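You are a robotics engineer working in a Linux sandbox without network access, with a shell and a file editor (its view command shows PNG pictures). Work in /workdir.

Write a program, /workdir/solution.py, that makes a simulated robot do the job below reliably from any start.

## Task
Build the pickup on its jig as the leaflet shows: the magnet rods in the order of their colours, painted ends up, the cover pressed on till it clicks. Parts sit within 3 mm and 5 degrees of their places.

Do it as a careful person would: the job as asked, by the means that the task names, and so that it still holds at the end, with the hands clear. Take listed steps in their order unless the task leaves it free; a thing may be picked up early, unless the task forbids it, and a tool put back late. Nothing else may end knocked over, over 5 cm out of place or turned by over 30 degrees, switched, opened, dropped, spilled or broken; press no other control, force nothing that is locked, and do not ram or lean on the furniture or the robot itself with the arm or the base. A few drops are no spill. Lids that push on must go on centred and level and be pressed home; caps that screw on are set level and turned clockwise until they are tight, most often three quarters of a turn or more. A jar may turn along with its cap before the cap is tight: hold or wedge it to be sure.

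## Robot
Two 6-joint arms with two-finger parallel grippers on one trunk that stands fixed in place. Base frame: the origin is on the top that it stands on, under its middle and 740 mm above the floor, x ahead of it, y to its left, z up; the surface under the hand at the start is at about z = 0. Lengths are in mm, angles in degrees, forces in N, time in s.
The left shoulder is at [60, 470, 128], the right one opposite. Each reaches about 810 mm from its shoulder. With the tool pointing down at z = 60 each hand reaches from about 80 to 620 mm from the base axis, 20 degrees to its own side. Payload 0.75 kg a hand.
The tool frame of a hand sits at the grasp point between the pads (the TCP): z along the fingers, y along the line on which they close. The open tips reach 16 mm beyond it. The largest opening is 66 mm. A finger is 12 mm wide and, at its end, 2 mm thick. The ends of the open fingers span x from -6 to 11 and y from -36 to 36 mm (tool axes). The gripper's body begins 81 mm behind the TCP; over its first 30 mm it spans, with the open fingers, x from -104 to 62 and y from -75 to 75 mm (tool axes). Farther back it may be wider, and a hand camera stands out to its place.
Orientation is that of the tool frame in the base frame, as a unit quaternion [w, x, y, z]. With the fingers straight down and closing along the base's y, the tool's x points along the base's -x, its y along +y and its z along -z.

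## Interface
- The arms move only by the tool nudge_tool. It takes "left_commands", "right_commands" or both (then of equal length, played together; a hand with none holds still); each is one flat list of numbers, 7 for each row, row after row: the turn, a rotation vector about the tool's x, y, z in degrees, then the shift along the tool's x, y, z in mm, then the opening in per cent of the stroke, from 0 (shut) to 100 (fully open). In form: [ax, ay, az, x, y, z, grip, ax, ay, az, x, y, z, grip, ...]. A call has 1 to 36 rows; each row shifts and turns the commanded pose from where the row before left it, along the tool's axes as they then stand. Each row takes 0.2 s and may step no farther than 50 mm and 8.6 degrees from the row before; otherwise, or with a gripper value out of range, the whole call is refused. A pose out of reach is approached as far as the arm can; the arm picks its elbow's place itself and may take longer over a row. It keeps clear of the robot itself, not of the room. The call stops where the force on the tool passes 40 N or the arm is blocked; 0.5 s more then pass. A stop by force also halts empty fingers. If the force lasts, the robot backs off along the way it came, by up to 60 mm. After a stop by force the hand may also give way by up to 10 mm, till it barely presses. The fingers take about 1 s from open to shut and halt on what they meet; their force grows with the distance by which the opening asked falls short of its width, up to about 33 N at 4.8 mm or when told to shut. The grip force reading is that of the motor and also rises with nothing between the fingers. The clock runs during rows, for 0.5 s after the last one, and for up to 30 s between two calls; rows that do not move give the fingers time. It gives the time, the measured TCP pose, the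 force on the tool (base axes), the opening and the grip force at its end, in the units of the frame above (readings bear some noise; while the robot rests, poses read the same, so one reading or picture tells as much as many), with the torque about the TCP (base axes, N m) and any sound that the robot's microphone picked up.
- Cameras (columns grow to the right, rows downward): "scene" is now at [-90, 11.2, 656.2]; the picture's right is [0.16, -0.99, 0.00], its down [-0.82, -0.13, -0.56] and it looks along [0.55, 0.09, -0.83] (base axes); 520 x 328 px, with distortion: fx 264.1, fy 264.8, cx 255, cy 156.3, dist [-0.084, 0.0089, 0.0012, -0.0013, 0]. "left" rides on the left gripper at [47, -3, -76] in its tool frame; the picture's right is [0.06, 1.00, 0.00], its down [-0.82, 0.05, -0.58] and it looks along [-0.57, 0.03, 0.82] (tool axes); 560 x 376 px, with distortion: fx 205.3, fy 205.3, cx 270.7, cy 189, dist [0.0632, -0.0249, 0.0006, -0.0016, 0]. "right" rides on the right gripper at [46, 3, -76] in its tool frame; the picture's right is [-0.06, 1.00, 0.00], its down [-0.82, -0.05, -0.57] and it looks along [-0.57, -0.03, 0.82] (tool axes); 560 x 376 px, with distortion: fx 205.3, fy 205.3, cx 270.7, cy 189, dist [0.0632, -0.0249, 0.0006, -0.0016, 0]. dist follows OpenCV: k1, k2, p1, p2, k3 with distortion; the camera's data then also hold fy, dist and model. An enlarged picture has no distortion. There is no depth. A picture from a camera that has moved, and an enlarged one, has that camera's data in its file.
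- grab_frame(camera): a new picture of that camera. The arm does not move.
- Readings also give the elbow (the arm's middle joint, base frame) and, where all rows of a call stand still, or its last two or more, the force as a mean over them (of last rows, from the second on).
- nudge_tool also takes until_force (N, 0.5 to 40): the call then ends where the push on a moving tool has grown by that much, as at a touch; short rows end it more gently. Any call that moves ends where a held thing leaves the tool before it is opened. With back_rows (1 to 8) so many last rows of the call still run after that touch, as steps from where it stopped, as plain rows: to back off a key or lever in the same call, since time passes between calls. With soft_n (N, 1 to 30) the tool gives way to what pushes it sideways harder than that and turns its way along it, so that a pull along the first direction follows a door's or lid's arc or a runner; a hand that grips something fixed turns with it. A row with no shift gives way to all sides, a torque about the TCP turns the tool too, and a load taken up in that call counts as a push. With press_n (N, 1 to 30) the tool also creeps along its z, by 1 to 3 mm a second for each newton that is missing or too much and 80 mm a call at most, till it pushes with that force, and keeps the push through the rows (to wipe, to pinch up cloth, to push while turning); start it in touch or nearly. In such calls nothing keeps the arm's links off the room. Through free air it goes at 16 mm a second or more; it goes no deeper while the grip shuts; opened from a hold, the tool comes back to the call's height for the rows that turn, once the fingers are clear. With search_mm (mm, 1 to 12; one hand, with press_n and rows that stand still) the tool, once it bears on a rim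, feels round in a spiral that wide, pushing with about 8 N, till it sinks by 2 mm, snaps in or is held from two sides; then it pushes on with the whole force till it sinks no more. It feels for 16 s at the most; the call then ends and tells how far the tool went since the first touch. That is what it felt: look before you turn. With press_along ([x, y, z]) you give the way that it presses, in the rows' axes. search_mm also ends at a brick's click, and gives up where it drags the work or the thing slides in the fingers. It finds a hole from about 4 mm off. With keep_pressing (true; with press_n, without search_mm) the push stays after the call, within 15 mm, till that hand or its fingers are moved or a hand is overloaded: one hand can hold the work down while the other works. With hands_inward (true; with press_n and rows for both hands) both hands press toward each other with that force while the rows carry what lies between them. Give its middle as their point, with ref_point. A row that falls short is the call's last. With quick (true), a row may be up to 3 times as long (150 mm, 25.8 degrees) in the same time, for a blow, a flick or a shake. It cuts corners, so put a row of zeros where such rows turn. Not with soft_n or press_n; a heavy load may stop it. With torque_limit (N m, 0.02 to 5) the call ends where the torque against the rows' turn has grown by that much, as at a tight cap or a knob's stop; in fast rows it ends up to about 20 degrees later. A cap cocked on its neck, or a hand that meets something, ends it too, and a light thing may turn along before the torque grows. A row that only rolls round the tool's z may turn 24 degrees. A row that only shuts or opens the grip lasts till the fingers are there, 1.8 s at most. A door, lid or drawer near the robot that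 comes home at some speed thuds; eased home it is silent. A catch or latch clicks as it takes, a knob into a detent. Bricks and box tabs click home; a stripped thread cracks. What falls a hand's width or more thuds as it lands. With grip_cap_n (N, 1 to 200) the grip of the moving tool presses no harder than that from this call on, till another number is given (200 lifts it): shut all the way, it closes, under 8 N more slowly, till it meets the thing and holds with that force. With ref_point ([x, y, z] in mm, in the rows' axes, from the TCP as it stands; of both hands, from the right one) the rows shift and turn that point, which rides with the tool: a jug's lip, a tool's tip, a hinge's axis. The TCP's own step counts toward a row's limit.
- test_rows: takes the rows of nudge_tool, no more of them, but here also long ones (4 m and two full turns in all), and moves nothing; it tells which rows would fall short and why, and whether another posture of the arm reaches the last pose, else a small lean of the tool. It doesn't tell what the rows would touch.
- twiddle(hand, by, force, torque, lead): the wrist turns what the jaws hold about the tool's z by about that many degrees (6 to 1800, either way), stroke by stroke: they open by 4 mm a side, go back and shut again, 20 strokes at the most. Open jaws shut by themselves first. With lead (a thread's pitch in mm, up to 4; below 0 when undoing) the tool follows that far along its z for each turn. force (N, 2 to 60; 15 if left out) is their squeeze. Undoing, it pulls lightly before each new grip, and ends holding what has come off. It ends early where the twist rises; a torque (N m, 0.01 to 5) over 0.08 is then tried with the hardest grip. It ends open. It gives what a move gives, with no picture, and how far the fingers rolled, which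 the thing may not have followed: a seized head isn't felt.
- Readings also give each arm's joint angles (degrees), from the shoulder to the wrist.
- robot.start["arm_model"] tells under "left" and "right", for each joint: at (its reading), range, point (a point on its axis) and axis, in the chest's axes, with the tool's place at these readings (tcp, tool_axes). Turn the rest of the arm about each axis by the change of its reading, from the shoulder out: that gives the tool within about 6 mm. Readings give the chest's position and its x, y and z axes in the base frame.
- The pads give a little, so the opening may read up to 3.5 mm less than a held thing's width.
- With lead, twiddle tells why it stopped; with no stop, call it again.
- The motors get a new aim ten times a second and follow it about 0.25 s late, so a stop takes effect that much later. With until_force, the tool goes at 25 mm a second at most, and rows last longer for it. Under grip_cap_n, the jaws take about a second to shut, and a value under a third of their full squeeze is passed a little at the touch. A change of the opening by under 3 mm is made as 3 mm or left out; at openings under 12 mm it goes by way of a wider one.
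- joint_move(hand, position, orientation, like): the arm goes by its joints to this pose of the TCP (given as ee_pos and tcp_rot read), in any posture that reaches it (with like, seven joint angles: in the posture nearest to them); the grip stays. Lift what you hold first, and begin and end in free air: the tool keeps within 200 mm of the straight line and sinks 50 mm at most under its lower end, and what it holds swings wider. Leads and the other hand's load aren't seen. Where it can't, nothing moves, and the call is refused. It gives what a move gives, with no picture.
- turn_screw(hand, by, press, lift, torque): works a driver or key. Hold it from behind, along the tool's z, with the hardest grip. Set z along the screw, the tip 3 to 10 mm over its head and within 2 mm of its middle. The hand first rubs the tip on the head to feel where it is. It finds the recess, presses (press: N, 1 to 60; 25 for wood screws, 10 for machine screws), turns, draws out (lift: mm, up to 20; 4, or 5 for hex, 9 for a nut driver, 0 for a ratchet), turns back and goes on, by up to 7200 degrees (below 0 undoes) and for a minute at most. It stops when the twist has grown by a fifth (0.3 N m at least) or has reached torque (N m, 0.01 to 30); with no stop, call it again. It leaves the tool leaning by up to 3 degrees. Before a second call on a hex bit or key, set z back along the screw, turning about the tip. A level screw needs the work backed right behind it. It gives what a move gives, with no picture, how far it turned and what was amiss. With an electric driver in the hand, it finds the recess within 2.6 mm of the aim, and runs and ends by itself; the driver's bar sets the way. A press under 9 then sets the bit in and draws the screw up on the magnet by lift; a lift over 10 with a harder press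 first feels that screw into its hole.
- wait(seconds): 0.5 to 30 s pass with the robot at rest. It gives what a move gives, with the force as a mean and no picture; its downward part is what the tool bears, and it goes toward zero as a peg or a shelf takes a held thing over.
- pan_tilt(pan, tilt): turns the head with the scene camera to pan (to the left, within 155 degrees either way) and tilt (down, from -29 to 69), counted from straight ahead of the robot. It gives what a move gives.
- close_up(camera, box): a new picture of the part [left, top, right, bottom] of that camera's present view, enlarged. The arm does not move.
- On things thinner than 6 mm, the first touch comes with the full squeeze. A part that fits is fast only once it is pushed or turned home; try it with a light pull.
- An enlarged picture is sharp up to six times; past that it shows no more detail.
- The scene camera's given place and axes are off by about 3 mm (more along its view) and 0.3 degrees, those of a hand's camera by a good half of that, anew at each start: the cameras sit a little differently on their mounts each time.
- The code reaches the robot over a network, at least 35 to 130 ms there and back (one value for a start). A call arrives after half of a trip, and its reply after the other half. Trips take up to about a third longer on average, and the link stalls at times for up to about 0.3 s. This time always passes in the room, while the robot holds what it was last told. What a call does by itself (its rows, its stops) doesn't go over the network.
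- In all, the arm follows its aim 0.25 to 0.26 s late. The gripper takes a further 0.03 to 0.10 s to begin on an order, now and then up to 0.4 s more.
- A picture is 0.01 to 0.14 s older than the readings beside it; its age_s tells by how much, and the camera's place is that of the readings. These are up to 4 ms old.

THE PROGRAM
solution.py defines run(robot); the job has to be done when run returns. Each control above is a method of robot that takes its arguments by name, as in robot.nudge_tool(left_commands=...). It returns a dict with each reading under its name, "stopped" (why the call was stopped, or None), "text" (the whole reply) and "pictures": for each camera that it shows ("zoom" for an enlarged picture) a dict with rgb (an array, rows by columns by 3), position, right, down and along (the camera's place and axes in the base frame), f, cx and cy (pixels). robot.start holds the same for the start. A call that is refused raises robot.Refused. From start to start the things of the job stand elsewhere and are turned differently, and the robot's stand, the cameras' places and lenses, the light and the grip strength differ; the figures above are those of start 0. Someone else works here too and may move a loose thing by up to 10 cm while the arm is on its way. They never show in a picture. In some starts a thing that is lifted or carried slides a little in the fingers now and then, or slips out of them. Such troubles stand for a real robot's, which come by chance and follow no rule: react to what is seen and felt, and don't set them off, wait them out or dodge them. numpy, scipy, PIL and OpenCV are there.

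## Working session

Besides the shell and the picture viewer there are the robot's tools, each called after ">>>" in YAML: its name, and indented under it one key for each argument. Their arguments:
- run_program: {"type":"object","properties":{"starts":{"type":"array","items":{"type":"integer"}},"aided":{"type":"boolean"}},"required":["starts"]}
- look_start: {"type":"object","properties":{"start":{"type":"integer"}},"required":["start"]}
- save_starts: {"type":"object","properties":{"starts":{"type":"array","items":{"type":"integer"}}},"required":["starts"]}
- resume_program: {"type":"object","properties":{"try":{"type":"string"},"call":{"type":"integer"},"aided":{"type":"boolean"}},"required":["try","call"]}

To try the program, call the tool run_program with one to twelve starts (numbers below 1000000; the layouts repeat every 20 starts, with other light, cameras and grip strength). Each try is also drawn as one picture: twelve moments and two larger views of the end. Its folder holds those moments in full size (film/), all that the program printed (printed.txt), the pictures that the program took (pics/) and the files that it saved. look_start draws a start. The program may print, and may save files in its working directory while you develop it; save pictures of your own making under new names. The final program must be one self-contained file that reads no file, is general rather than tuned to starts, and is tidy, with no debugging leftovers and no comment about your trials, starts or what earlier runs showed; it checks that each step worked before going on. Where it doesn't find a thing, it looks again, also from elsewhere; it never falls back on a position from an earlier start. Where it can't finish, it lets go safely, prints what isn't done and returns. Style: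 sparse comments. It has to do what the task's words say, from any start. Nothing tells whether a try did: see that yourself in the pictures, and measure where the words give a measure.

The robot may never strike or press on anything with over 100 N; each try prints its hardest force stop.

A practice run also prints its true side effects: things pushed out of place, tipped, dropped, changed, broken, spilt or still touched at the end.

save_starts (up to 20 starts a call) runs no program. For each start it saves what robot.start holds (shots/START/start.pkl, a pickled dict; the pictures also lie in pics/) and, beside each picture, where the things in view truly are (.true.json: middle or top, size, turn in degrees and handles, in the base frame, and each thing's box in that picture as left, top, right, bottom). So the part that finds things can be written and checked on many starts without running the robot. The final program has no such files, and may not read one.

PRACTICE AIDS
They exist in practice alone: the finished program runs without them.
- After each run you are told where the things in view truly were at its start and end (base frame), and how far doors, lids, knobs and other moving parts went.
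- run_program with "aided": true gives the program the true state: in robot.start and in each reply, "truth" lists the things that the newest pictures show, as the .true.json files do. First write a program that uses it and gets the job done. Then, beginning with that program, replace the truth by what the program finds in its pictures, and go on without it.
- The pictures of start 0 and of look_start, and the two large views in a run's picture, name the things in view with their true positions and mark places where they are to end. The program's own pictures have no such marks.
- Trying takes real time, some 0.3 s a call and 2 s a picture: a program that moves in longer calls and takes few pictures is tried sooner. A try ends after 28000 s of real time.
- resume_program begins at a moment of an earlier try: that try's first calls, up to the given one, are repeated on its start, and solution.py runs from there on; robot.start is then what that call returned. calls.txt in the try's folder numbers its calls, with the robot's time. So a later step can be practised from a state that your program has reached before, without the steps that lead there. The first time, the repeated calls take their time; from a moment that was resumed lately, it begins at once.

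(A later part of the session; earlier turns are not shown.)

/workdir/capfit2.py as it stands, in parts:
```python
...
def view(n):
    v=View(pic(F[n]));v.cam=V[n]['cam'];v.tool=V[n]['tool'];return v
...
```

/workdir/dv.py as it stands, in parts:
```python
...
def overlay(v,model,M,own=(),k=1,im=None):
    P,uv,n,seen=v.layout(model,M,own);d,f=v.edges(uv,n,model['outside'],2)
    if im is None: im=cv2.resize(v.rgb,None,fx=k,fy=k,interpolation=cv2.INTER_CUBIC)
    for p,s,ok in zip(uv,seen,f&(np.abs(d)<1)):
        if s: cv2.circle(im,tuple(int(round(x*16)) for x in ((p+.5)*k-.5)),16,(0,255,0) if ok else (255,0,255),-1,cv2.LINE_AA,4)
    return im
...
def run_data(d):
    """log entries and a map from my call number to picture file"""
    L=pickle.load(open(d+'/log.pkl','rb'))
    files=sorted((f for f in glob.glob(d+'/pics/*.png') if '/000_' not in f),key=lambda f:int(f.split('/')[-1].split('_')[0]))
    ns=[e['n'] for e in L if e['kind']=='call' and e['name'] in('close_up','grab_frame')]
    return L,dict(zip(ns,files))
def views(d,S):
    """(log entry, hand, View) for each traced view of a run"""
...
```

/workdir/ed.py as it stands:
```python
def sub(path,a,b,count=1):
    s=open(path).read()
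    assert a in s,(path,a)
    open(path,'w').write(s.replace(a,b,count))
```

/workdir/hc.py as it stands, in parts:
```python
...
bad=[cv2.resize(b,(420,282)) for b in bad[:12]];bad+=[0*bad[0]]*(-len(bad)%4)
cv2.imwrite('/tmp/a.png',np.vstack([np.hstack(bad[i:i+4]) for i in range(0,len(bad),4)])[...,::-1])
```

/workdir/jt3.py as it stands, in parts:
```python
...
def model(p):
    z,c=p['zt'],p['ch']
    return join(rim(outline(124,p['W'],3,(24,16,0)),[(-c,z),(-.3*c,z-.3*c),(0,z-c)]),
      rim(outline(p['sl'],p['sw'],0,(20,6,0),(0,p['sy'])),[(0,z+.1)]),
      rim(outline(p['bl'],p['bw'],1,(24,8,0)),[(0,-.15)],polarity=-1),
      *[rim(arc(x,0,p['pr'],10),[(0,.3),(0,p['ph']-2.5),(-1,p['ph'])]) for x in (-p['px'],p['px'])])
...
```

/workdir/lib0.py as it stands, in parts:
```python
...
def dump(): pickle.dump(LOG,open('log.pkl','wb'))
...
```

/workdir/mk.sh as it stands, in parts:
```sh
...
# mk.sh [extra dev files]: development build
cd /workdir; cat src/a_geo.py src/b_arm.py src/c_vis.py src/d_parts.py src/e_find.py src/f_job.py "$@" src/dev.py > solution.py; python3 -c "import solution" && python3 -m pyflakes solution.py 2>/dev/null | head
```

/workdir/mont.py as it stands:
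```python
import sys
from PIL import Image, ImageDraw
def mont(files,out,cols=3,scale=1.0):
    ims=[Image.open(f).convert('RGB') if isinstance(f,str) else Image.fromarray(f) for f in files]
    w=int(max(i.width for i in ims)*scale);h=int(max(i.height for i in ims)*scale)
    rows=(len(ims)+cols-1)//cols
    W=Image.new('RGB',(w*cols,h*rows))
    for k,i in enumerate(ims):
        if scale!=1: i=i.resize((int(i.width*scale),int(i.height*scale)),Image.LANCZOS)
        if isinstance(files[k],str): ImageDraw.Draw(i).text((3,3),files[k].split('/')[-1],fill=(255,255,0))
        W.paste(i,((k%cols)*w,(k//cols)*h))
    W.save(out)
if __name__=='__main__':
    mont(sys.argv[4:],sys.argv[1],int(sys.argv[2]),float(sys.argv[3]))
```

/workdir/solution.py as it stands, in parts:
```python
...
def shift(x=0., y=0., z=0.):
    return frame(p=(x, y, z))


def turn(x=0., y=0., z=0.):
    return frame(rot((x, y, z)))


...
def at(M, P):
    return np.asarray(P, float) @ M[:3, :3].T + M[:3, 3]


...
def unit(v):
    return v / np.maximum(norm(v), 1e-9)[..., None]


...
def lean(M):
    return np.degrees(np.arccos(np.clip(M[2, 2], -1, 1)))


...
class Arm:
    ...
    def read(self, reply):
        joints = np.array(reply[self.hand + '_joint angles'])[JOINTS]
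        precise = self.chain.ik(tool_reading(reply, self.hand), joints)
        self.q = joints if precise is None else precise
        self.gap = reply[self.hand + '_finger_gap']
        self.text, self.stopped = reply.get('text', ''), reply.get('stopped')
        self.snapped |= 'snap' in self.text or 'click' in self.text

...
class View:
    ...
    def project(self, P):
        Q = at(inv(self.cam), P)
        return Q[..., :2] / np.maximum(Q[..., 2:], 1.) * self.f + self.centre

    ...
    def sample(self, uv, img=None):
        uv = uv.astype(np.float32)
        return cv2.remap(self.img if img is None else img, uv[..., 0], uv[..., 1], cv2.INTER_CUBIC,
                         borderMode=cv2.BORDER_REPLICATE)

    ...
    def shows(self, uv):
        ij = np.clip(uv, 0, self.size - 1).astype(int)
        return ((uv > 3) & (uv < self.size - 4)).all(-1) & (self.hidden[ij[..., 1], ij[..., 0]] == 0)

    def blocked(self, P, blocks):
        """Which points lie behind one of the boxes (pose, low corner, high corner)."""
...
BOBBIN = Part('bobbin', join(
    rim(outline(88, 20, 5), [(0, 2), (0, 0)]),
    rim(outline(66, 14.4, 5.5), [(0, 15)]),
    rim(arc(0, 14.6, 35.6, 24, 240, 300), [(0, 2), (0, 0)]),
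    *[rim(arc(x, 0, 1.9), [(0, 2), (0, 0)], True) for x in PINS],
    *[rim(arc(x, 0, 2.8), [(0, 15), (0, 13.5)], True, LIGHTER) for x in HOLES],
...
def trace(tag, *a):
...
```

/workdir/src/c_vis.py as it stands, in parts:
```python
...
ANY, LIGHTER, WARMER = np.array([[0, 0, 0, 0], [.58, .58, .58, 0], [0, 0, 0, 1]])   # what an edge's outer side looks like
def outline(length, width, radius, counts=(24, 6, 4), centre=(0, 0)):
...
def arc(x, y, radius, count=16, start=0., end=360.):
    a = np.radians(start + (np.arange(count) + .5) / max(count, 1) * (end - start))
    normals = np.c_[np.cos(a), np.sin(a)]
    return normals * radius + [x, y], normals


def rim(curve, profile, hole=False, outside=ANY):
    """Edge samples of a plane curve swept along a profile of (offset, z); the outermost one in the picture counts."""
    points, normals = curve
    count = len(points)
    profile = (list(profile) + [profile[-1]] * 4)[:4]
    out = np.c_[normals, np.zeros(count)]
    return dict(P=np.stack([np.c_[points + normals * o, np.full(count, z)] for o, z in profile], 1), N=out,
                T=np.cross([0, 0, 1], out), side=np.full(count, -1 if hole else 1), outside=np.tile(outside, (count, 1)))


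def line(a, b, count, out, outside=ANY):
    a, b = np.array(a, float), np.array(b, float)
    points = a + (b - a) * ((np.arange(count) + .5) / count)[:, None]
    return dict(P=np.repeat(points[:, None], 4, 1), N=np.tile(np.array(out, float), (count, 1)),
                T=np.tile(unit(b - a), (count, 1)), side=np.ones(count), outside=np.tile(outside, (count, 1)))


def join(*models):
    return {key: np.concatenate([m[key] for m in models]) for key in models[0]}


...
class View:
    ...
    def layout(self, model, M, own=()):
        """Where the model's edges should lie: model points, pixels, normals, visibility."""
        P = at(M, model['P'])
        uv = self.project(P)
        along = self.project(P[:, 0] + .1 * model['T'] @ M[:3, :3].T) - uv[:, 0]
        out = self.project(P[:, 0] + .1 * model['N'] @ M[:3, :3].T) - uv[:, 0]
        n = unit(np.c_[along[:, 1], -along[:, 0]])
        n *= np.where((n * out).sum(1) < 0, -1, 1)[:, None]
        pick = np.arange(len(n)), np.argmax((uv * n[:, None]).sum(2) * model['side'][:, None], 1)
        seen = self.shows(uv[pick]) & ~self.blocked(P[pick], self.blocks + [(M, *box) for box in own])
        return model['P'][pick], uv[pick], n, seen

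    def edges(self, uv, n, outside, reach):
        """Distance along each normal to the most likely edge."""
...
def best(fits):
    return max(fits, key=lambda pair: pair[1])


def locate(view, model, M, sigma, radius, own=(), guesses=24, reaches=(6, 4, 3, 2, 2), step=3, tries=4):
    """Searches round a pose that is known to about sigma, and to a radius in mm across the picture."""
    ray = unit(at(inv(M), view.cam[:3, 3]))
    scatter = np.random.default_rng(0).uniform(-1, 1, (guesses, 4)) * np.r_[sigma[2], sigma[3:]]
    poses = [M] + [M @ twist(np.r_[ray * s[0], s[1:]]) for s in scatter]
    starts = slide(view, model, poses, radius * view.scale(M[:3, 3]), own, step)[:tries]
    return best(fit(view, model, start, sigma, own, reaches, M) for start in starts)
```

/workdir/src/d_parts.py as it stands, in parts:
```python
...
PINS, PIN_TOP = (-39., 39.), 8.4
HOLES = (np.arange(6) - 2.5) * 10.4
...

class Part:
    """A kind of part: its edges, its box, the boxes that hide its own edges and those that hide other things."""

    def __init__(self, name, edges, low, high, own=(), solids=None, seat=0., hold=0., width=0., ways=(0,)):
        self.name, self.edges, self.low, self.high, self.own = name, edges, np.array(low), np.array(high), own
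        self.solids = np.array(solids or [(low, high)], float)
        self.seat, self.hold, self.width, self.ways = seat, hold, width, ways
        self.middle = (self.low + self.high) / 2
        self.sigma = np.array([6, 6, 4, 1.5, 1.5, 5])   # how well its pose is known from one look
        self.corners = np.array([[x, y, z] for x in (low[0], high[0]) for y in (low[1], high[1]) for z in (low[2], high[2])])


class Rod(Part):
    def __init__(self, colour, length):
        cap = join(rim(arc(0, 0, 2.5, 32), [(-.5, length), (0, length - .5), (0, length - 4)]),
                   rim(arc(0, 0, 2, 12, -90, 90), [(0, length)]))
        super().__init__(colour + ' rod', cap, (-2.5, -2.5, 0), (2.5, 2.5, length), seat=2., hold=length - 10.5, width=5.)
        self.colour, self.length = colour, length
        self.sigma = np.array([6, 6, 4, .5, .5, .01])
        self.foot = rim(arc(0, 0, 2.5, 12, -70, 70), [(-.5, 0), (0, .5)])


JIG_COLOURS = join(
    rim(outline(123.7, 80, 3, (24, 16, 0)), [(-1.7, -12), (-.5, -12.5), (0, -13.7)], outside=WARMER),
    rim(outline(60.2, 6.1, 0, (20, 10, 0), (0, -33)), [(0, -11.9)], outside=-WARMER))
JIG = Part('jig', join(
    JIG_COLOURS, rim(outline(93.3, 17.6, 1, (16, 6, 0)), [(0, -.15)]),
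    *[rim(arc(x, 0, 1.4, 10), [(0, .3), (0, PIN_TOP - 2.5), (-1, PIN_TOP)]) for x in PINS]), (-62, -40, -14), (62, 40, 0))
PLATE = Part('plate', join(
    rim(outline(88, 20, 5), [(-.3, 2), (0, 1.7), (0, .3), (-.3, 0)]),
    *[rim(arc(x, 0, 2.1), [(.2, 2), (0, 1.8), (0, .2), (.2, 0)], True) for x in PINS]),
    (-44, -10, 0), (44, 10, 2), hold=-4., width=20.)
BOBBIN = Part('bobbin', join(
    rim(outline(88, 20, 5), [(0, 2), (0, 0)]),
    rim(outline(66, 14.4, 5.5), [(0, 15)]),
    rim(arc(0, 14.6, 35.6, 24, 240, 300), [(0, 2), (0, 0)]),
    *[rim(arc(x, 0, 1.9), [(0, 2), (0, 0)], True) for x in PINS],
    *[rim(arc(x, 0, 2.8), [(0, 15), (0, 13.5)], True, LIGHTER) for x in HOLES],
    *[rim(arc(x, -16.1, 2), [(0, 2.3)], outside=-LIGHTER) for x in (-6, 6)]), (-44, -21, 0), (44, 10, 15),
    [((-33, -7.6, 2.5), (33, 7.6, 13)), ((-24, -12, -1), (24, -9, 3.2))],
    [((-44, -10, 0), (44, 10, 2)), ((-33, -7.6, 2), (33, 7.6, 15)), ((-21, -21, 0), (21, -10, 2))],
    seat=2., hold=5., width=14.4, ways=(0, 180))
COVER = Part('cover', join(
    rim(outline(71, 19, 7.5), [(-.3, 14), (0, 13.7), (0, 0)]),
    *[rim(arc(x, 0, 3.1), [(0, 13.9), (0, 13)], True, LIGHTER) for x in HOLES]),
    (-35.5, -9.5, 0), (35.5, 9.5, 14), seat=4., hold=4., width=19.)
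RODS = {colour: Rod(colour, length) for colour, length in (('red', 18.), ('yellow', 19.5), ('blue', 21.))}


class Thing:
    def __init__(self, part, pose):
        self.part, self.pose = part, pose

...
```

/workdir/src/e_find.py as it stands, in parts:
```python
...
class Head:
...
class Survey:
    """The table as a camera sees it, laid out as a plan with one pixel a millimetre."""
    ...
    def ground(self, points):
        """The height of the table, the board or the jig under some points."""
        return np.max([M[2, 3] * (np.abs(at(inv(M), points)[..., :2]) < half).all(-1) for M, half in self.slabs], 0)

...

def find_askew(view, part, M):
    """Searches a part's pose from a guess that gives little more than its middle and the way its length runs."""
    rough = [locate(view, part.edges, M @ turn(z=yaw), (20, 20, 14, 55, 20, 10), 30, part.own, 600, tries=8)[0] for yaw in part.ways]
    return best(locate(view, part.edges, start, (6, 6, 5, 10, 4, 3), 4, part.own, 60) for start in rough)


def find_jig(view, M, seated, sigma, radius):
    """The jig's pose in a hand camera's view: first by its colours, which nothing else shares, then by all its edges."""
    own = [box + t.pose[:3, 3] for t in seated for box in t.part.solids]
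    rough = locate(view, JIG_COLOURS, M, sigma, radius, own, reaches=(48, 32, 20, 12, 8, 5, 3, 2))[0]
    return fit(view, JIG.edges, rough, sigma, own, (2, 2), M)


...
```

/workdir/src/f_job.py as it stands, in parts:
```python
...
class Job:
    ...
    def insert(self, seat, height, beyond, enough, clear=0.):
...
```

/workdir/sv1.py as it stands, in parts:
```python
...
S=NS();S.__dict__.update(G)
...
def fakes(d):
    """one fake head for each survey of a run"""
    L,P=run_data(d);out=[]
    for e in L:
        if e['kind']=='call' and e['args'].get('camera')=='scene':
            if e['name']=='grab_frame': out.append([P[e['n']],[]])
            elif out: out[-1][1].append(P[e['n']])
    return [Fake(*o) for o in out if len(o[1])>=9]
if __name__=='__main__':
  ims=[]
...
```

```bash
cd /workdir && cat > /tmp/t.py <<'E'
import sys;sys.path.insert(0,'/workdir')
from dv import *
ims=[]
for s,ns in ((17,(100,121)),(18,(100,121)),(7,(151,195)),(15,(94,115)),(4,(123,163,184)),(9,(100,))):
    L,P=run_data(f'runs/021_start{s}')
    for n in ns:
        im=cv2.resize(cv2.imread(P[n]),(448,300));cv2.putText(im,f'{s}/{n}',(5,20),0,.7,(0,255,255),2);ims.append(im)
cv2.imwrite('/tmp/a.png',np.vstack([np.hstack(ims[i:i+4]) for i in range(0,12,4)]))
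E
python3 /tmp/t.py; tail -32 runs/021_start5/say.txt | cut -c1-200
```

```text
[284 335s] headjig jig [ 2.56 -0.59  0.   -0.    0.01 -0.07] 0.51
[285 335s] survey cover [-5.02 -4.2  -9.25  0.   -0.    1.38] 0.51
[285 335s] SURVEY cov[129, 42, 23] red[266, 84, 9] red[248, -249, 0] yel[276, -222, 9] yel[159, -156, 9] blu[195, -78, 9] blu[134, -173, 9]
[286 335s] TRUTH white pickup cover [139.0, 40.0, 30.0] 92.0 180
[286 335s] PLAN cover [129.25  42.31  23.  ] 0.0 11.96 right [-0.  4.  0.]
[288 341s] fingers [-0.01  0.   -0.02 -0.03  0.    0.  ] 0.98
[289 341s] jig jig [ 0.29 -0.3  -0.1   0.19  0.18  0.24] 0.54
[291 343s] jig jig [ 1.15  0.2   0.01  0.44 -0.1   0.05] 0.41
[293 346s] jig jig [ 1.16 -0.69  0.39  0.05  0.3   0.26] 0.48
[295 348s] jig jig [ 0.55 -0.33 -0.16  0.09  0.19  0.2 ] 0.54
[297 350s] jig jig [ 0.54 -0.12 -0.07  0.22  0.15  0.2 ] 0.54
[299 352s] jig jig [  1.25  -7.22  16.23   3.57 -10.87  -3.05] 0.29
[299 352s] FAILED the right hand's camera can't make out the jig
[312 357s] headjig jig [ 2.56 -0.55  0.03 -0.01  0.01 -0.04] 0.48
[313 357s] survey cover [-5.45 -4.2  -9.12  0.   -0.    1.79] 0.53
[313 357s] SURVEY cov[129, 42, 23] red[266, 84, 9] red[248, -249, 0] yel[276, -222, 9] yel[159, -156, 9] blu[195, -78, 9] blu[134, -173, 9]
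[314 357s] TRUTH white pickup cover [139.0, 40.0, 30.0] 92.0 180
[314 357s] PLAN cover [129.28  42.26  23.  ] 0.0 13.23 left [-0.  4.  0.]
[317 364s] see cover [ -1.19  -5.76 -12.6    0.71   0.03   0.12] 0.81
[319 366s] see cover [-0.56 -0.32 -0.06 -0.04  1.48  0.02] 0.54
[320 368s] trim [ 2.18 -1.44] 13.97 0.24
[321 369s] trim [ 1.97 -1.22] 13.75 -0.03
[322 371s] trim [ 1.72 -1.09] 13.74 -0.07
[323 372s] trim [ 1.59 -0.89] 13.62 0.0
[325 374s] see cover [-0.57 -0.24 -0.15 -0.07  0.3  -0.1 ] 0.51
[325 374s] grasp miss [ -2.65  -1.59 -13.25  -0.81  -0.85   0.01] 7.0
[325 374s] trim [ 1.68 -1.29] 13.58 0.13
[326 375s] trim [ 1.6  -1.06] 13.45 0.28
[327 376s] trim [ 1.36 -0.82] 13.32 0.41
[328 378s] trim [ 1.19 -0.52] 13.18 0.55
[330 379s] see cover [-1.03 -0.41 -0.65  0.01  0.05 -0.27] 0.48
[330 379s] FAILED the cover is not where it was
```

View /tmp/a.png

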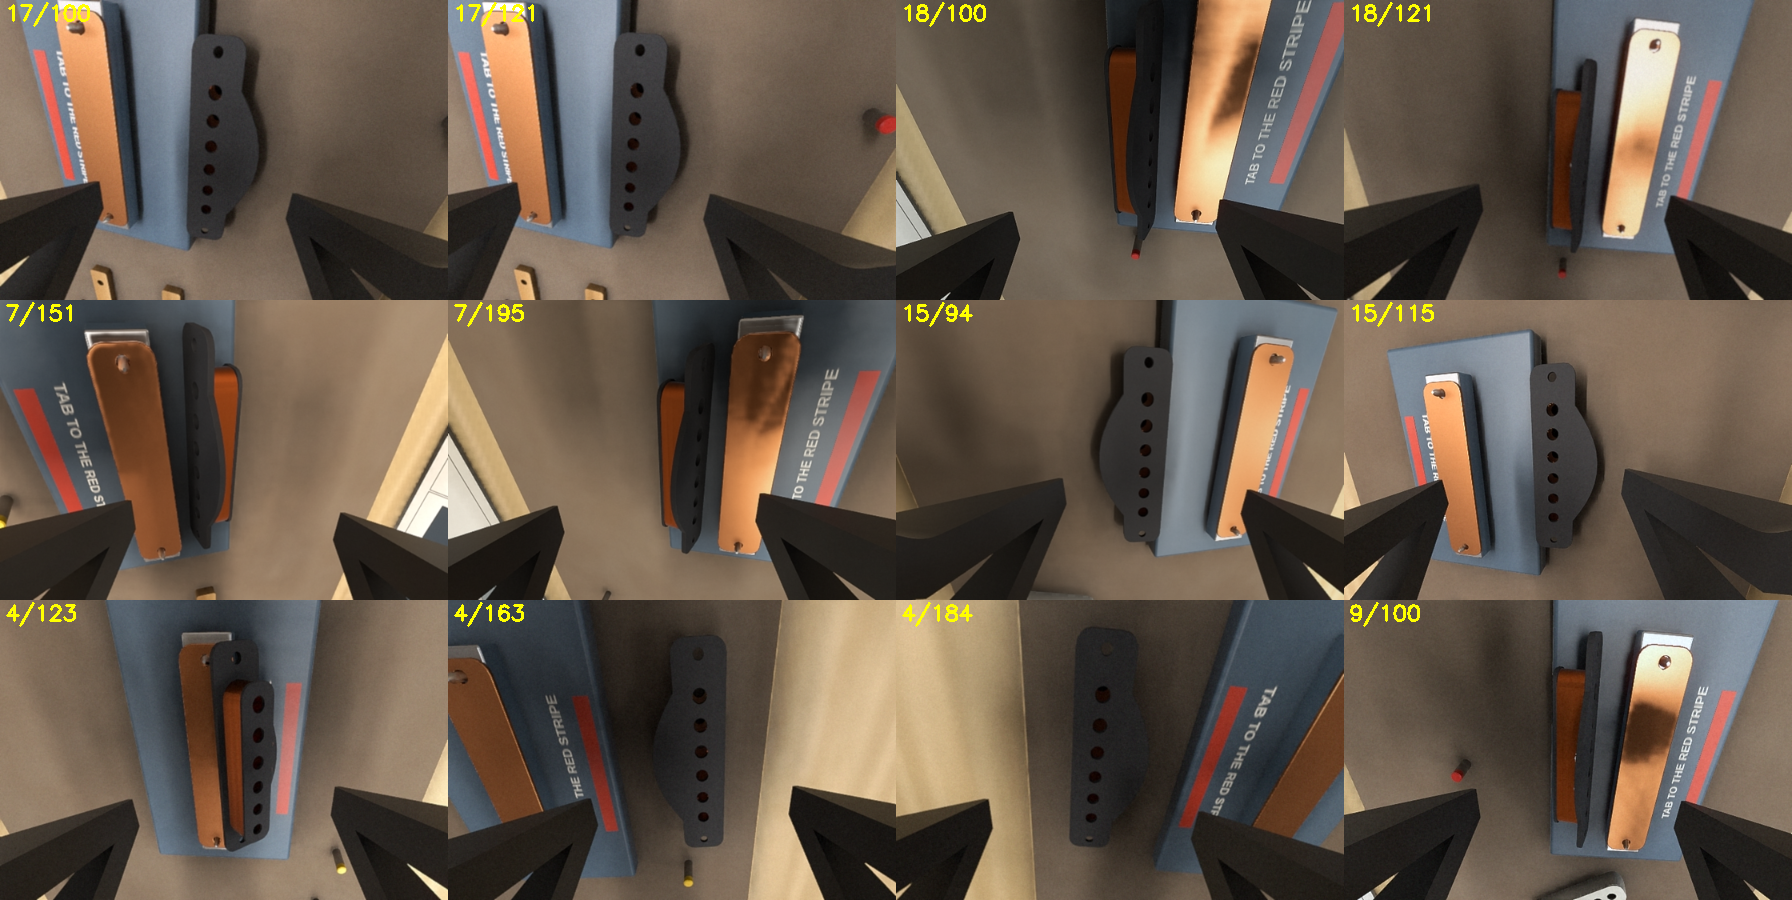

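```bash
cd /workdir && cat > /tmp/t.py <<'E'
import sys;sys.path.insert(0,'/workdir')
from dv import *
import solution as S
S.trace=lambda *a:None
xs=np.linspace(-26,26,8)
pts=dict(bobbin=dict(top=[[x,y,15] for x in xs for y in(-5,5)],flange=[[x,y,2] for x in(-41,-37,37,41) for y in(-6,6)]+[[x,-12.5,2] for x in(-12,0,12)],coil=[[x,y,z] for x in xs for y in(-6.5,6.5) for z in(5,8)]+[[x,y,z] for x in(-32,32) for y in(-2,2) for z in(5,8)]),
 cover=dict(top=[[x,y,14] for x in xs for y in(-6,6)],end=[[x,y,z] for x in(-35.5,35.5) for y in(-2,2) for z in(4,9)]),
 plate=dict(top=[[x,y,2] for x in xs for y in(-6,6)]))
R={}
for d in sorted(glob.glob('runs/01[78]_start*')):
    for e,h,v in views(d,S):
        p=e.get('part')
        if p in pts and e['name'].startswith(('see','survey','check')):
            M=e['poses'][0]
            for k,P in pts[p].items():
                P=np.array(P,float);W=S.at(M,P);ok=v.shows(v.project(W))
                if k in('coil','end'):
                    N=np.where(np.abs(P[:,:1])>31,np.sign(P)*[1,0,0],np.sign(P)*[0,1,0])@M[:3,:3].T
                    ok&=(N*S.unit(v.cam[:3,3]-W)).sum(1)>.3
                if p=='bobbin' and k=='flange': ok&=~v.blocked(W,[(M,*S.BOBBIN.solids[1])])
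                if ok.sum()>1:
                    c=np.median(v.sample(v.project(W[ok])[None])[0],0);m=np.median(v.img.reshape(-1,3),0)
                    R.setdefault((p,k,h=='scene'),[]).append([c.max(),np.log((c[0]+8)/(c[2]+8)),c.max()/m.max()])
for k in sorted(R): print(k,len(R[k]),*np.percentile(R[k],[0,3,50,97,100],axis=0).T.round(2))
E
python3 /tmp/t.py
```

```text
('bobbin', 'coil', False) 33 [16.29 19.66 35.56 45.55 64.53] [0.72 0.78 1.01 1.15 1.19] [0.18 0.23 0.33 0.49 0.55]
('bobbin', 'coil', True) 25 [20.84 22.6  34.14 58.67 60.45] [1.01 1.06 1.33 1.75 1.76] [0.2  0.21 0.27 0.49 0.5 ]
('bobbin', 'flange', False) 97 [ 28.07  35.46  52.8   81.71 100.78] [-0.19 -0.16  0.06  0.14  0.44] [0.3  0.34 0.47 0.71 1.  ]
('bobbin', 'flange', True) 25 [45.01 45.51 56.16 63.24 66.47] [-0.09 -0.09  0.08  0.14  0.15] [0.44 0.44 0.46 0.5  0.5 ]
('bobbin', 'top', False) 97 [27.82 35.05 52.58 73.08 93.97] [-0.19 -0.17  0.05  0.13  0.44] [0.34 0.38 0.47 0.67 0.94]
('bobbin', 'top', True) 25 [48.14 48.81 60.45 68.41 71.46] [-0.08 -0.08  0.08  0.14  0.14] [0.47 0.47 0.49 0.53 0.55]
('cover', 'end', False) 27 [106.06 110.08 134.28 174.43 177.81] [-0.03  0.07  0.24  0.3   0.31] [1.07 1.1  1.52 1.71 1.79]
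('cover', 'end', True) 15 [ 86.69  92.91 121.08 157.81 168.56] [0.09 0.1  0.17 0.43 0.54] [0.6  0.63 0.9  1.38 1.59]
('cover', 'top', False) 100 [135.17 138.8  185.91 238.97 254.45] [-0.07 -0.06  0.12  0.21  0.23] [1.33 1.39 1.81 2.43 2.94]
('cover', 'top', True) 40 [112.7  159.26 210.71 252.94 254.74] [0.   0.01 0.15 0.2  0.22] [1.06 1.11 1.78 2.11 2.14]
('plate', 'top', False) 97 [115.96 122.53 149.15 190.05 206.79] [0.72 0.75 0.97 1.05 1.07] [1.17 1.28 1.48 1.79 1.84]
('plate', 'top', True) 25 [113.8  117.88 146.68 198.39 207.78] [0.85 0.86 1.   1.06 1.06] [1.08 1.08 1.24 1.42 1.42]
```

```bash
cd /workdir && cat > /tmp/t.py <<'E'
import sys;sys.path.insert(0,'/workdir')
from dv import *
L,P=run_data('runs/021_start5');L2,P2=run_data('runs/021_start19')
print([(e['n'],e['name'],e['args'].get('camera')) for e in L2 if e['kind']=='call' and 118<e['n']<146])
ims=[cv2.imread(P[317]),cv2.imread('runs/021_start5/o0317_see_cover.jpg'),cv2.imread(P[330]),cv2.imread(glob.glob('runs/021_start5/o013[0-3]_check_cover.jpg')[0]),cv2.imread(P2[126]),cv2.imread(P2[140]),cv2.imread(P2[152]),cv2.imread('runs/019_start3/'+sorted(f.split('/')[-1] for f in glob.glob('runs/019_start3/m_*'))[-1])]
ims=[cv2.resize(i,(448,300)) for i in ims]
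cv2.imwrite('/tmp/a.png',np.vstack([np.hstack(ims[i:i+4]) for i in range(0,8,4)]))
E
python3 /tmp/t.py; grep -n -E '^\[(13[0-9]|14[0-9]) ' runs/021_start19/say.txt | cut -c1-150;  grep -E '^\[(13[0-3]) ' runs/021_start5/say.txt | cut -c1-150
```

```text
[(119, 'nudge_tool', None), (120, 'pan_tilt', None), (121, 'grab_frame', 'scene'), (122, 'close_up', 'scene'), (123, 'close_up', 'scene'), (124, 'close_up', 'scene'), (125, 'close_up', 'scene'), (126, 'close_up', 'scene'), (127, 'close_up', 'scene'), (128, 'close_up', 'scene'), (129, 'close_up', 'scene'), (130, 'close_up', 'scene'), (131, 'close_up', 'scene'), (132, 'close_up', 'scene'), (133, 'grab_frame', 'scene'), (134, 'nudge_tool', None), (135, 'nudge_tool', None), (136, 'close_up', 'left'), (137, 'close_up', 'left'), (138, 'close_up', 'left'), (139, 'close_up', 'left'), (140, 'close_up', 'left'), (141, 'close_up', 'left'), (142, 'close_up', 'left'), (143, 'close_up', 'left'), (144, 'close_up', 'left'), (145, 'nudge_tool', None)]
84:[131 126s] headjig jig [-0.77 -1.24  0.25 -0.02 -0.   -0.35] 0.75
85:[132 126s] survey cover [ 0.73 -3.19 -0.8  -0.01 -0.    0.11] 0.91
86:[132 126s] SURVEY cov[256, -68, 9] red[240, -132, 9] red[97, -3, 9] yel[72, -283, 9] yel[156, 92, 9] blu[200, -135, 9] blu[139, -231, 9]
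87:[133 126s] TRUTH wound bobbin [223.0, -16.0, 22.0] -90.0 109
88:[144 132s] SEARCH bobbin
[132 150s] check jig [ 0.43  0.33  0.23 -0.06 -0.88  0.17] 0.86
[132 150s] check cover [-1.93  0.69  1.85  0.02 -1.01  0.26] 0.29
[132 150s] CHECK cover 3.44 0.29
```

View /tmp/a.png

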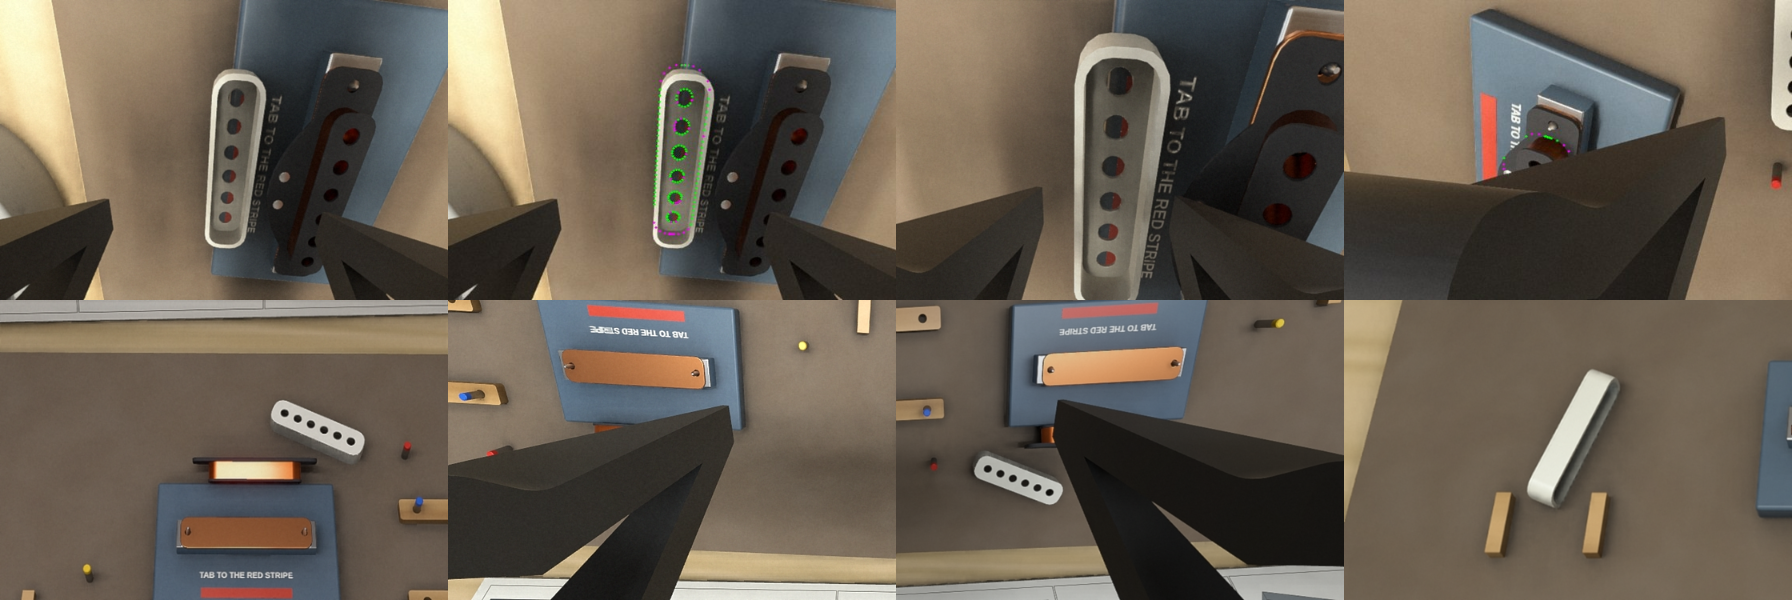

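```bash
cd /workdir && python3 - <<'E'
from ed import sub
f='src/c_vis.py'
sub(f,'''def rim(curve, profile, hole=False, outside=ANY):
    """Edge samples of a plane curve swept along a profile of (offset, z); the outermost one in the picture counts."""''',
'''def rim(curve, profile, hole=False, outside=ANY, face=0):
    """Edge samples of a plane curve swept along a profile of (offset, z); the outermost one in the picture counts.
    With face 1 or -1 they show only from above or from below."""''')
sub(f,'''side=np.full(count, -1 if hole else 1), outside=np.tile(outside, (count, 1)))''','''side=np.full(count, -1 if hole else 1), outside=np.tile(outside, (count, 1)),
                face=np.full(count, face))''')
sub(f,'''side=np.ones(count), outside=np.tile(outside, (count, 1)))''','''side=np.ones(count), outside=np.tile(outside, (count, 1)),
                face=np.zeros(count))''')
sub(f,'''        return model['P'][pick], uv[pick], n, seen''','''        facing = model['face'] * (unit(self.cam[:3, 3] - P[pick]) @ M[:3, 2]) >= .25 * np.abs(model['face'])
        return model['P'][pick], uv[pick], n, seen & facing''')
f='src/d_parts.py'
a=open(f).read();i=a.index('class Part:');j=a.index('class Rod(')
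a=a[:i]+'''class Part:
    """A kind of part: its edges, the coloured boxes that make it up and the boxes that hide its own edges."""

    def __init__(self, name, edges, solids, own=(), seat=0., hold=0., width=0., ways=(0,), spare=()):
        self.name, self.edges, self.own = name, edges, own
        self.solids, self.tones = np.array([solid[:2] for solid in solids], float), [solid[2] for solid in solids]
        self.low, self.high = self.solids[:, 0].min(0), self.solids[:, 1].max(0)
        self.middle = (self.low + self.high) / 2
        self.corners = np.array(list(itertools.product(*zip(self.low, self.high))))
        self.seat, self.width, self.ways = seat, width, ways
        self.sigma = np.array([6, 6, 4, 1.5, 1.5, 5])   # how well its pose is known from one look
        self.holds = [(shift(z=hold), width)]           # where the fingertips go, and the width there
        for roll, x, depth, width in spare:             # near either end, for when it has fallen over
            self.holds += [(shift(end * x, 0, self.middle[2]) @ turn(x=roll) @ shift(z=-depth), width) for end in (1, -1)]
        self.hold = hold


'''+a[j:]
i=a.index('JIG = Part(');j=a.index('RODS = {')
a=a[:i]+'''JIG = Part('jig', join(
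    JIG_COLOURS, rim(outline(93.3, 17.6, 1, (16, 6, 0)), [(0, -.15)]),
    *[rim(arc(x, 0, 1.4, 10), [(0, .3), (0, PIN_TOP - 2.5), (-1, PIN_TOP)]) for x in PINS]),
    [((-62, -40, -14), (62, 40, 0), None)])
PLATE = Part('plate', join(
    rim(outline(88, 20, 5), [(-.3, 2), (0, 1.7), (0, .3), (-.3, 0)]),
    *[rim(arc(x, 0, 2.1), [(.2, 2), (0, 1.8), (0, .2), (.2, 0)], True) for x in PINS]),
    [((-44, -10, 0), (44, 10, 2), 'copper')], hold=-4., width=20.)
BOBBIN = Part('bobbin', join(
    rim(outline(88, 20, 5), [(0, 2), (0, 0)]),
    rim(outline(66, 14.4, 5.5), [(0, 15)]),
    rim(arc(0, 14.6, 35.6, 24, 240, 300), [(0, 2), (0, 0)]),
    *[rim(arc(x, 0, 1.9), [(0, 2), (0, 0)], True, face=face) for x in PINS for face in (1, -1)],
    *[rim(arc(x, 0, 2.8), [(0, 15), (0, 13.5)], True, LIGHTER, 1) for x in HOLES],
    *[rim(arc(x, 0, 2.8, 10), [(0, 0)], True, face=-1) for x in HOLES],
    *[rim(arc(x, -16.1, 2), [(0, 2.3)], outside=-LIGHTER, face=1) for x in (-6, 6)]),
    [((-44, -10, 0), (44, 10, 2), 'black'), ((-33, -7.6, 13.5), (33, 7.6, 15), 'black'),
     ((-32, -7, 2), (32, 7, 13.5), 'copper'), ((-19, -20, 0), (19, -10, 2), 'black')],
    [((-33, -7.6, 2.5), (33, 7.6, 13)), ((-24, -12, -1), (24, -9, 3.2)), ((-36, -9, .4), (36, 9, 1.6)), ((-16, -16, .4), (16, -9, 1.6))],
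    seat=2., hold=5., width=14.4, ways=(0, 180), spare=[(90, 25, 2, 15), (-90, 25, 2, 15), (180, 33, 0, 20)])
COVER = Part('cover', join(
    rim(outline(71, 19, 7.5), [(-.3, 14), (0, 13.7), (0, 0)]),
    rim(outline(67.5, 15.5, 5.75), [(0, 0)], True, LIGHTER, -1),
    *[rim(arc(x, 0, 3.1), [(0, 13.9), (0, 13)], True, LIGHTER, face) for x in HOLES for face in (1, -1)]),
    [((-35.5, -9.5, 0), (35.5, 9.5, 14), 'white')],
    seat=4., hold=4., width=19., spare=[(90, 30, 4, 14), (-90, 30, 4, 14), (180, 24, 1, 19)])
'''+a[j:]
open(f,'w').write(a)
sub(f,"cap, (-2.5, -2.5, 0), (2.5, 2.5, length), seat=2.","cap, [((-2.5, -2.5, 0), (2.5, 2.5, length), None)], seat=2.")
f='src/e_find.py'
a=open(f).read();i=a.index('def find_askew(');j=a.index('def find_jig(')
open(f,'w').write(a[:i]+'''def likeness(view, part, M):
    """The share of a part's picture that has the part's colours."""
    lattice = np.array(list(itertools.product(np.linspace(.1, .9, 8), (.15, .85), (.25, .75))))
    boxes, right = [(M, *box) for box in part.solids], []
    for k, tone in enumerate(part.tones):
        low, high = part.solids[k]
        P = at(M, low + (high - low) * lattice)
        uv = view.project(P)
        layers = view.sample(uv[None], view.layers)[0]
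        light, warmth = layers[:, :3].max(1) / np.median(view.img[::8, ::8].max(2)), layers[:, 3] / 60
        matches = dict(black=(light < .9) & (np.abs(warmth) < .33), copper=(warmth > .6) | (light > 1.4),
                       white=(light > .8) & (np.abs(warmth) < .45))[tone]
        right += list(matches[view.shows(uv) & ~view.blocked(P, boxes[:k] + boxes[k + 1:])])
    return np.mean(right + [False])


def find_fallen(view, part, M, ground):
    """Searches a part's pose from a guess that gives no more than its middle and the way its length runs."""
    def judged(pose, quality):
        points = at(pose, part.solids.reshape(-1, 3) * [.8, .6, 1])
        sunk = max((ground(points) - points[:, 2]).max() - 3, 0)
        return pose, quality * min(likeness(view, part, pose) + .2, 1) / (1 + (sunk / 8) ** 2)

    poses = [M @ shift(*part.middle) @ turn(z=yaw) @ turn(x=roll) @ shift(*-part.middle)
             for yaw in part.ways for roll in range(0, 360, 30)]
    rough = [judged(*locate(view, part.edges, pose, (20, 20, 14, 15, 18, 8), 30, part.own, 50, tries=3)) for pose in poses]
    trace('rough', [round(q, 2) for _, q in rough])
    return best(judged(*locate(view, part.edges, pose, (6, 6, 6, 10, 4, 3), 4, part.own, 40))
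                for pose, _ in sorted(rough, key=lambda pair: -pair[1])[:4])


'''+a[j:])
E
./mk.sh; cat > ff.py <<'E'
from dv import *
import solution as S, time, multiprocessing as mp
from sv1 import fakes
TR=[];S.trace=lambda *a:TR.append(a)
def one(d):
    out=[];L,P=run_data(d);F=fakes(d)
    sv=S.Survey(S.Head(F[0],56),350,None,[])
    done=set()
    for e,h,v in views(d,S):
        if not e['name'].startswith('see') or e['part'] not in('bobbin','cover'): continue
        T=[x for x in L if x['kind']=='truth' and x['n']<e['n'] and e['part'] in x['truth']['name']]
        if not T or T[-1]['n'] in done or e['n']-T[-1]['n']>16: continue
        t=T[-1]['truth'];done.add(T[-1]['n'])
        if t['tilt']<3 and len(sys.argv)<3: continue
        part=dict(bobbin=S.BOBBIN,cover=S.COVER)[e['part']];t0=time.time()
        M,q=S.find_fallen(v,part,e['prior'],sv.ground)
        im=cv2.resize(overlay(v,part.edges,M,part.own),(448,300));cv2.putText(im,'%s/%d %.2f'%(d[14:],e['n'],q),(5,20),0,.7,(255,255,0),2)
        out.append((f"{d[5:]} {e['n']} {e['part']} tilt {t['tilt']} -> {S.lean(M):.0f} off {(S.at(M,part.middle)-t['centre']).round()} q {q:.2f} like {S.likeness(v,part,M):.2f} {sorted(TR[-1][1])[::-1][:6]} {time.time()-t0:.0f}s".replace('np.float64',''),im))
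    return out
if __name__=='__main__':
    cv2.setNumThreads(1)
    R=sum(mp.Pool(4).map(one,sorted(glob.glob(sys.argv[1]))),[])
    for r in R: print(r[0])
    ims=[r[1] for r in R];pickle.dump(ims,open('/tmp/ff.pkl','wb'))
    ims=ims[::max(1,len(ims)//12)][:16];ims+=[0*ims[0]]*(-len(ims)%4)
    cv2.imwrite('/tmp/a.png',np.vstack([np.hstack(ims[i:i+4]) for i in range(0,len(ims),4)])[...,::-1])
E
nproc; OMP_NUM_THREADS=1 python3 ff.py 'runs/021_start*'
```

```text
2
021_start15 94 bobbin tilt 175 -> 178 off [ 6.  2. -0.] q 0.86 like 0.95 [(0.85), (0.85), (0.84), (0.34), (0.34), (0.31)] 9s
021_start15 115 bobbin tilt 175 -> 177 off [ 4.  6. -0.] q 0.89 like 0.95 [(0.87), (0.85), (0.84), (0.65), (0.64), (0.32)] 10s
021_start15 136 bobbin tilt 175 -> 177 off [ 4.  6. -0.] q 0.88 like 0.95 [(0.89), (0.87), (0.67), (0.65), (0.49), (0.41)] 9s
021_start15 157 bobbin tilt 175 -> 179 off [6. 3. 0.] q 0.87 like 0.98 [(0.86), (0.42), (0.37), (0.32), (0.23), (0.19)] 9s
021_start17 100 bobbin tilt 175 -> 178 off [ 2.  7. -1.] q 0.82 like 0.97 [(0.84), (0.52), (0.43), (0.31), (0.3), (0.17)] 9s
021_start17 121 bobbin tilt 175 -> 179 off [ 4.  6. -1.] q 0.81 like 0.98 [(0.8), (0.42), (0.38), (0.33), (0.28), (0.26)] 9s
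021_start18 100 bobbin tilt 103 -> 103 off [ 2. -2. -2.] q 0.76 like 0.86 [(0.51), (0.24), (0.19), (0.14), (0.12), (0.1)] 10s
021_start18 121 bobbin tilt 103 -> 82 off [-10.   3.  -3.] q 0.42 like 0.44 [(0.42), (0.4), (0.39), (0.3), (0.29), (0.28)] 10s
021_start18 142 bobbin tilt 103 -> 83 off [-9. -3. -8.] q 0.47 like 0.65 [(0.32), (0.24), (0.24), (0.13), (0.12), (0.08)] 9s
021_start18 163 bobbin tilt 103 -> 80 off [ 1. -3. -2.] q 0.47 like 0.55 [(0.52), (0.29), (0.21), (0.2), (0.1), (0.09)] 9s
021_start4 123 bobbin tilt 40 -> 120 off [ 1. -7. -3.] q 0.36 like 0.71 [(0.34), (0.29), (0.28), (0.26), (0.25), (0.24)] 10s
021_start4 163 bobbin tilt 180 -> 179 off [-1.  1. -2.] q 0.81 like 0.97 [(0.84), (0.78), (0.43), (0.4), (0.36), (0.29)] 10s
021_start4 184 bobbin tilt 180 -> 180 off [ 2.  2. -1.] q 0.73 like 0.98 [(0.77), (0.61), (0.56), (0.54), (0.42), (0.41)] 10s
021_start5 94 bobbin tilt 26 -> 27 off [ 2. -3. -3.] q 0.44 like 0.84 [(0.49), (0.39), (0.34), (0.31), (0.31), (0.26)] 10s
021_start5 317 cover tilt 180 -> 69 off [-1. -1. -4.] q 0.76 like 0.79 [(0.79), (0.6), (0.58), (0.45), (0.37), (0.33)] 4s
021_start7 110 bobbin tilt 5 -> 4 off [ 1. -1.  0.] q 0.67 like 0.90 [(0.65), (0.53), (0.49), (0.46), (0.38), (0.34)] 5s
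021_start7 151 bobbin tilt 103 -> 103 off [ 0. -2. -1.] q 0.81 like 0.82 [(0.77), (0.59), (0.47), (0.32), (0.29), (0.28)] 5s
021_start7 173 bobbin tilt 103 -> 103 off [ 1. -2. -1.] q 0.77 like 0.83 [(0.77), (0.71), (0.55), (0.26), (0.26), (0.26)] 5s
021_start7 195 bobbin tilt 103 -> 103 off [ 1.  0. -1.] q 0.77 like 0.85 [(0.78), (0.6), (0.35), (0.33), (0.3), (0.26)] 5s
021_start9 100 bobbin tilt 103 -> 87 off [ -2.  -5. -10.] q 0.48 like 0.61 [(0.49), (0.45), (0.42), (0.39), (0.38), (0.37)] 4s
021_start9 121 bobbin tilt 103 -> 80 off [-12.  -5.  11.] q 0.51 like 0.50 [(0.51), (0.48), (0.39), (0.39), (0.32), (0.31)] 4s
021_start9 142 bobbin tilt 103 -> 108 off [-3.  0. -8.] q 0.38 like 0.79 [(0.71), (0.28), (0.25), (0.23), (0.2), (0.17)] 5s
021_start9 163 bobbin tilt 103 -> 80 off [-12.  -6.  12.] q 0.47 like 0.49 [(0.49), (0.43), (0.37), (0.36), (0.33), (0.33)] 5s
```

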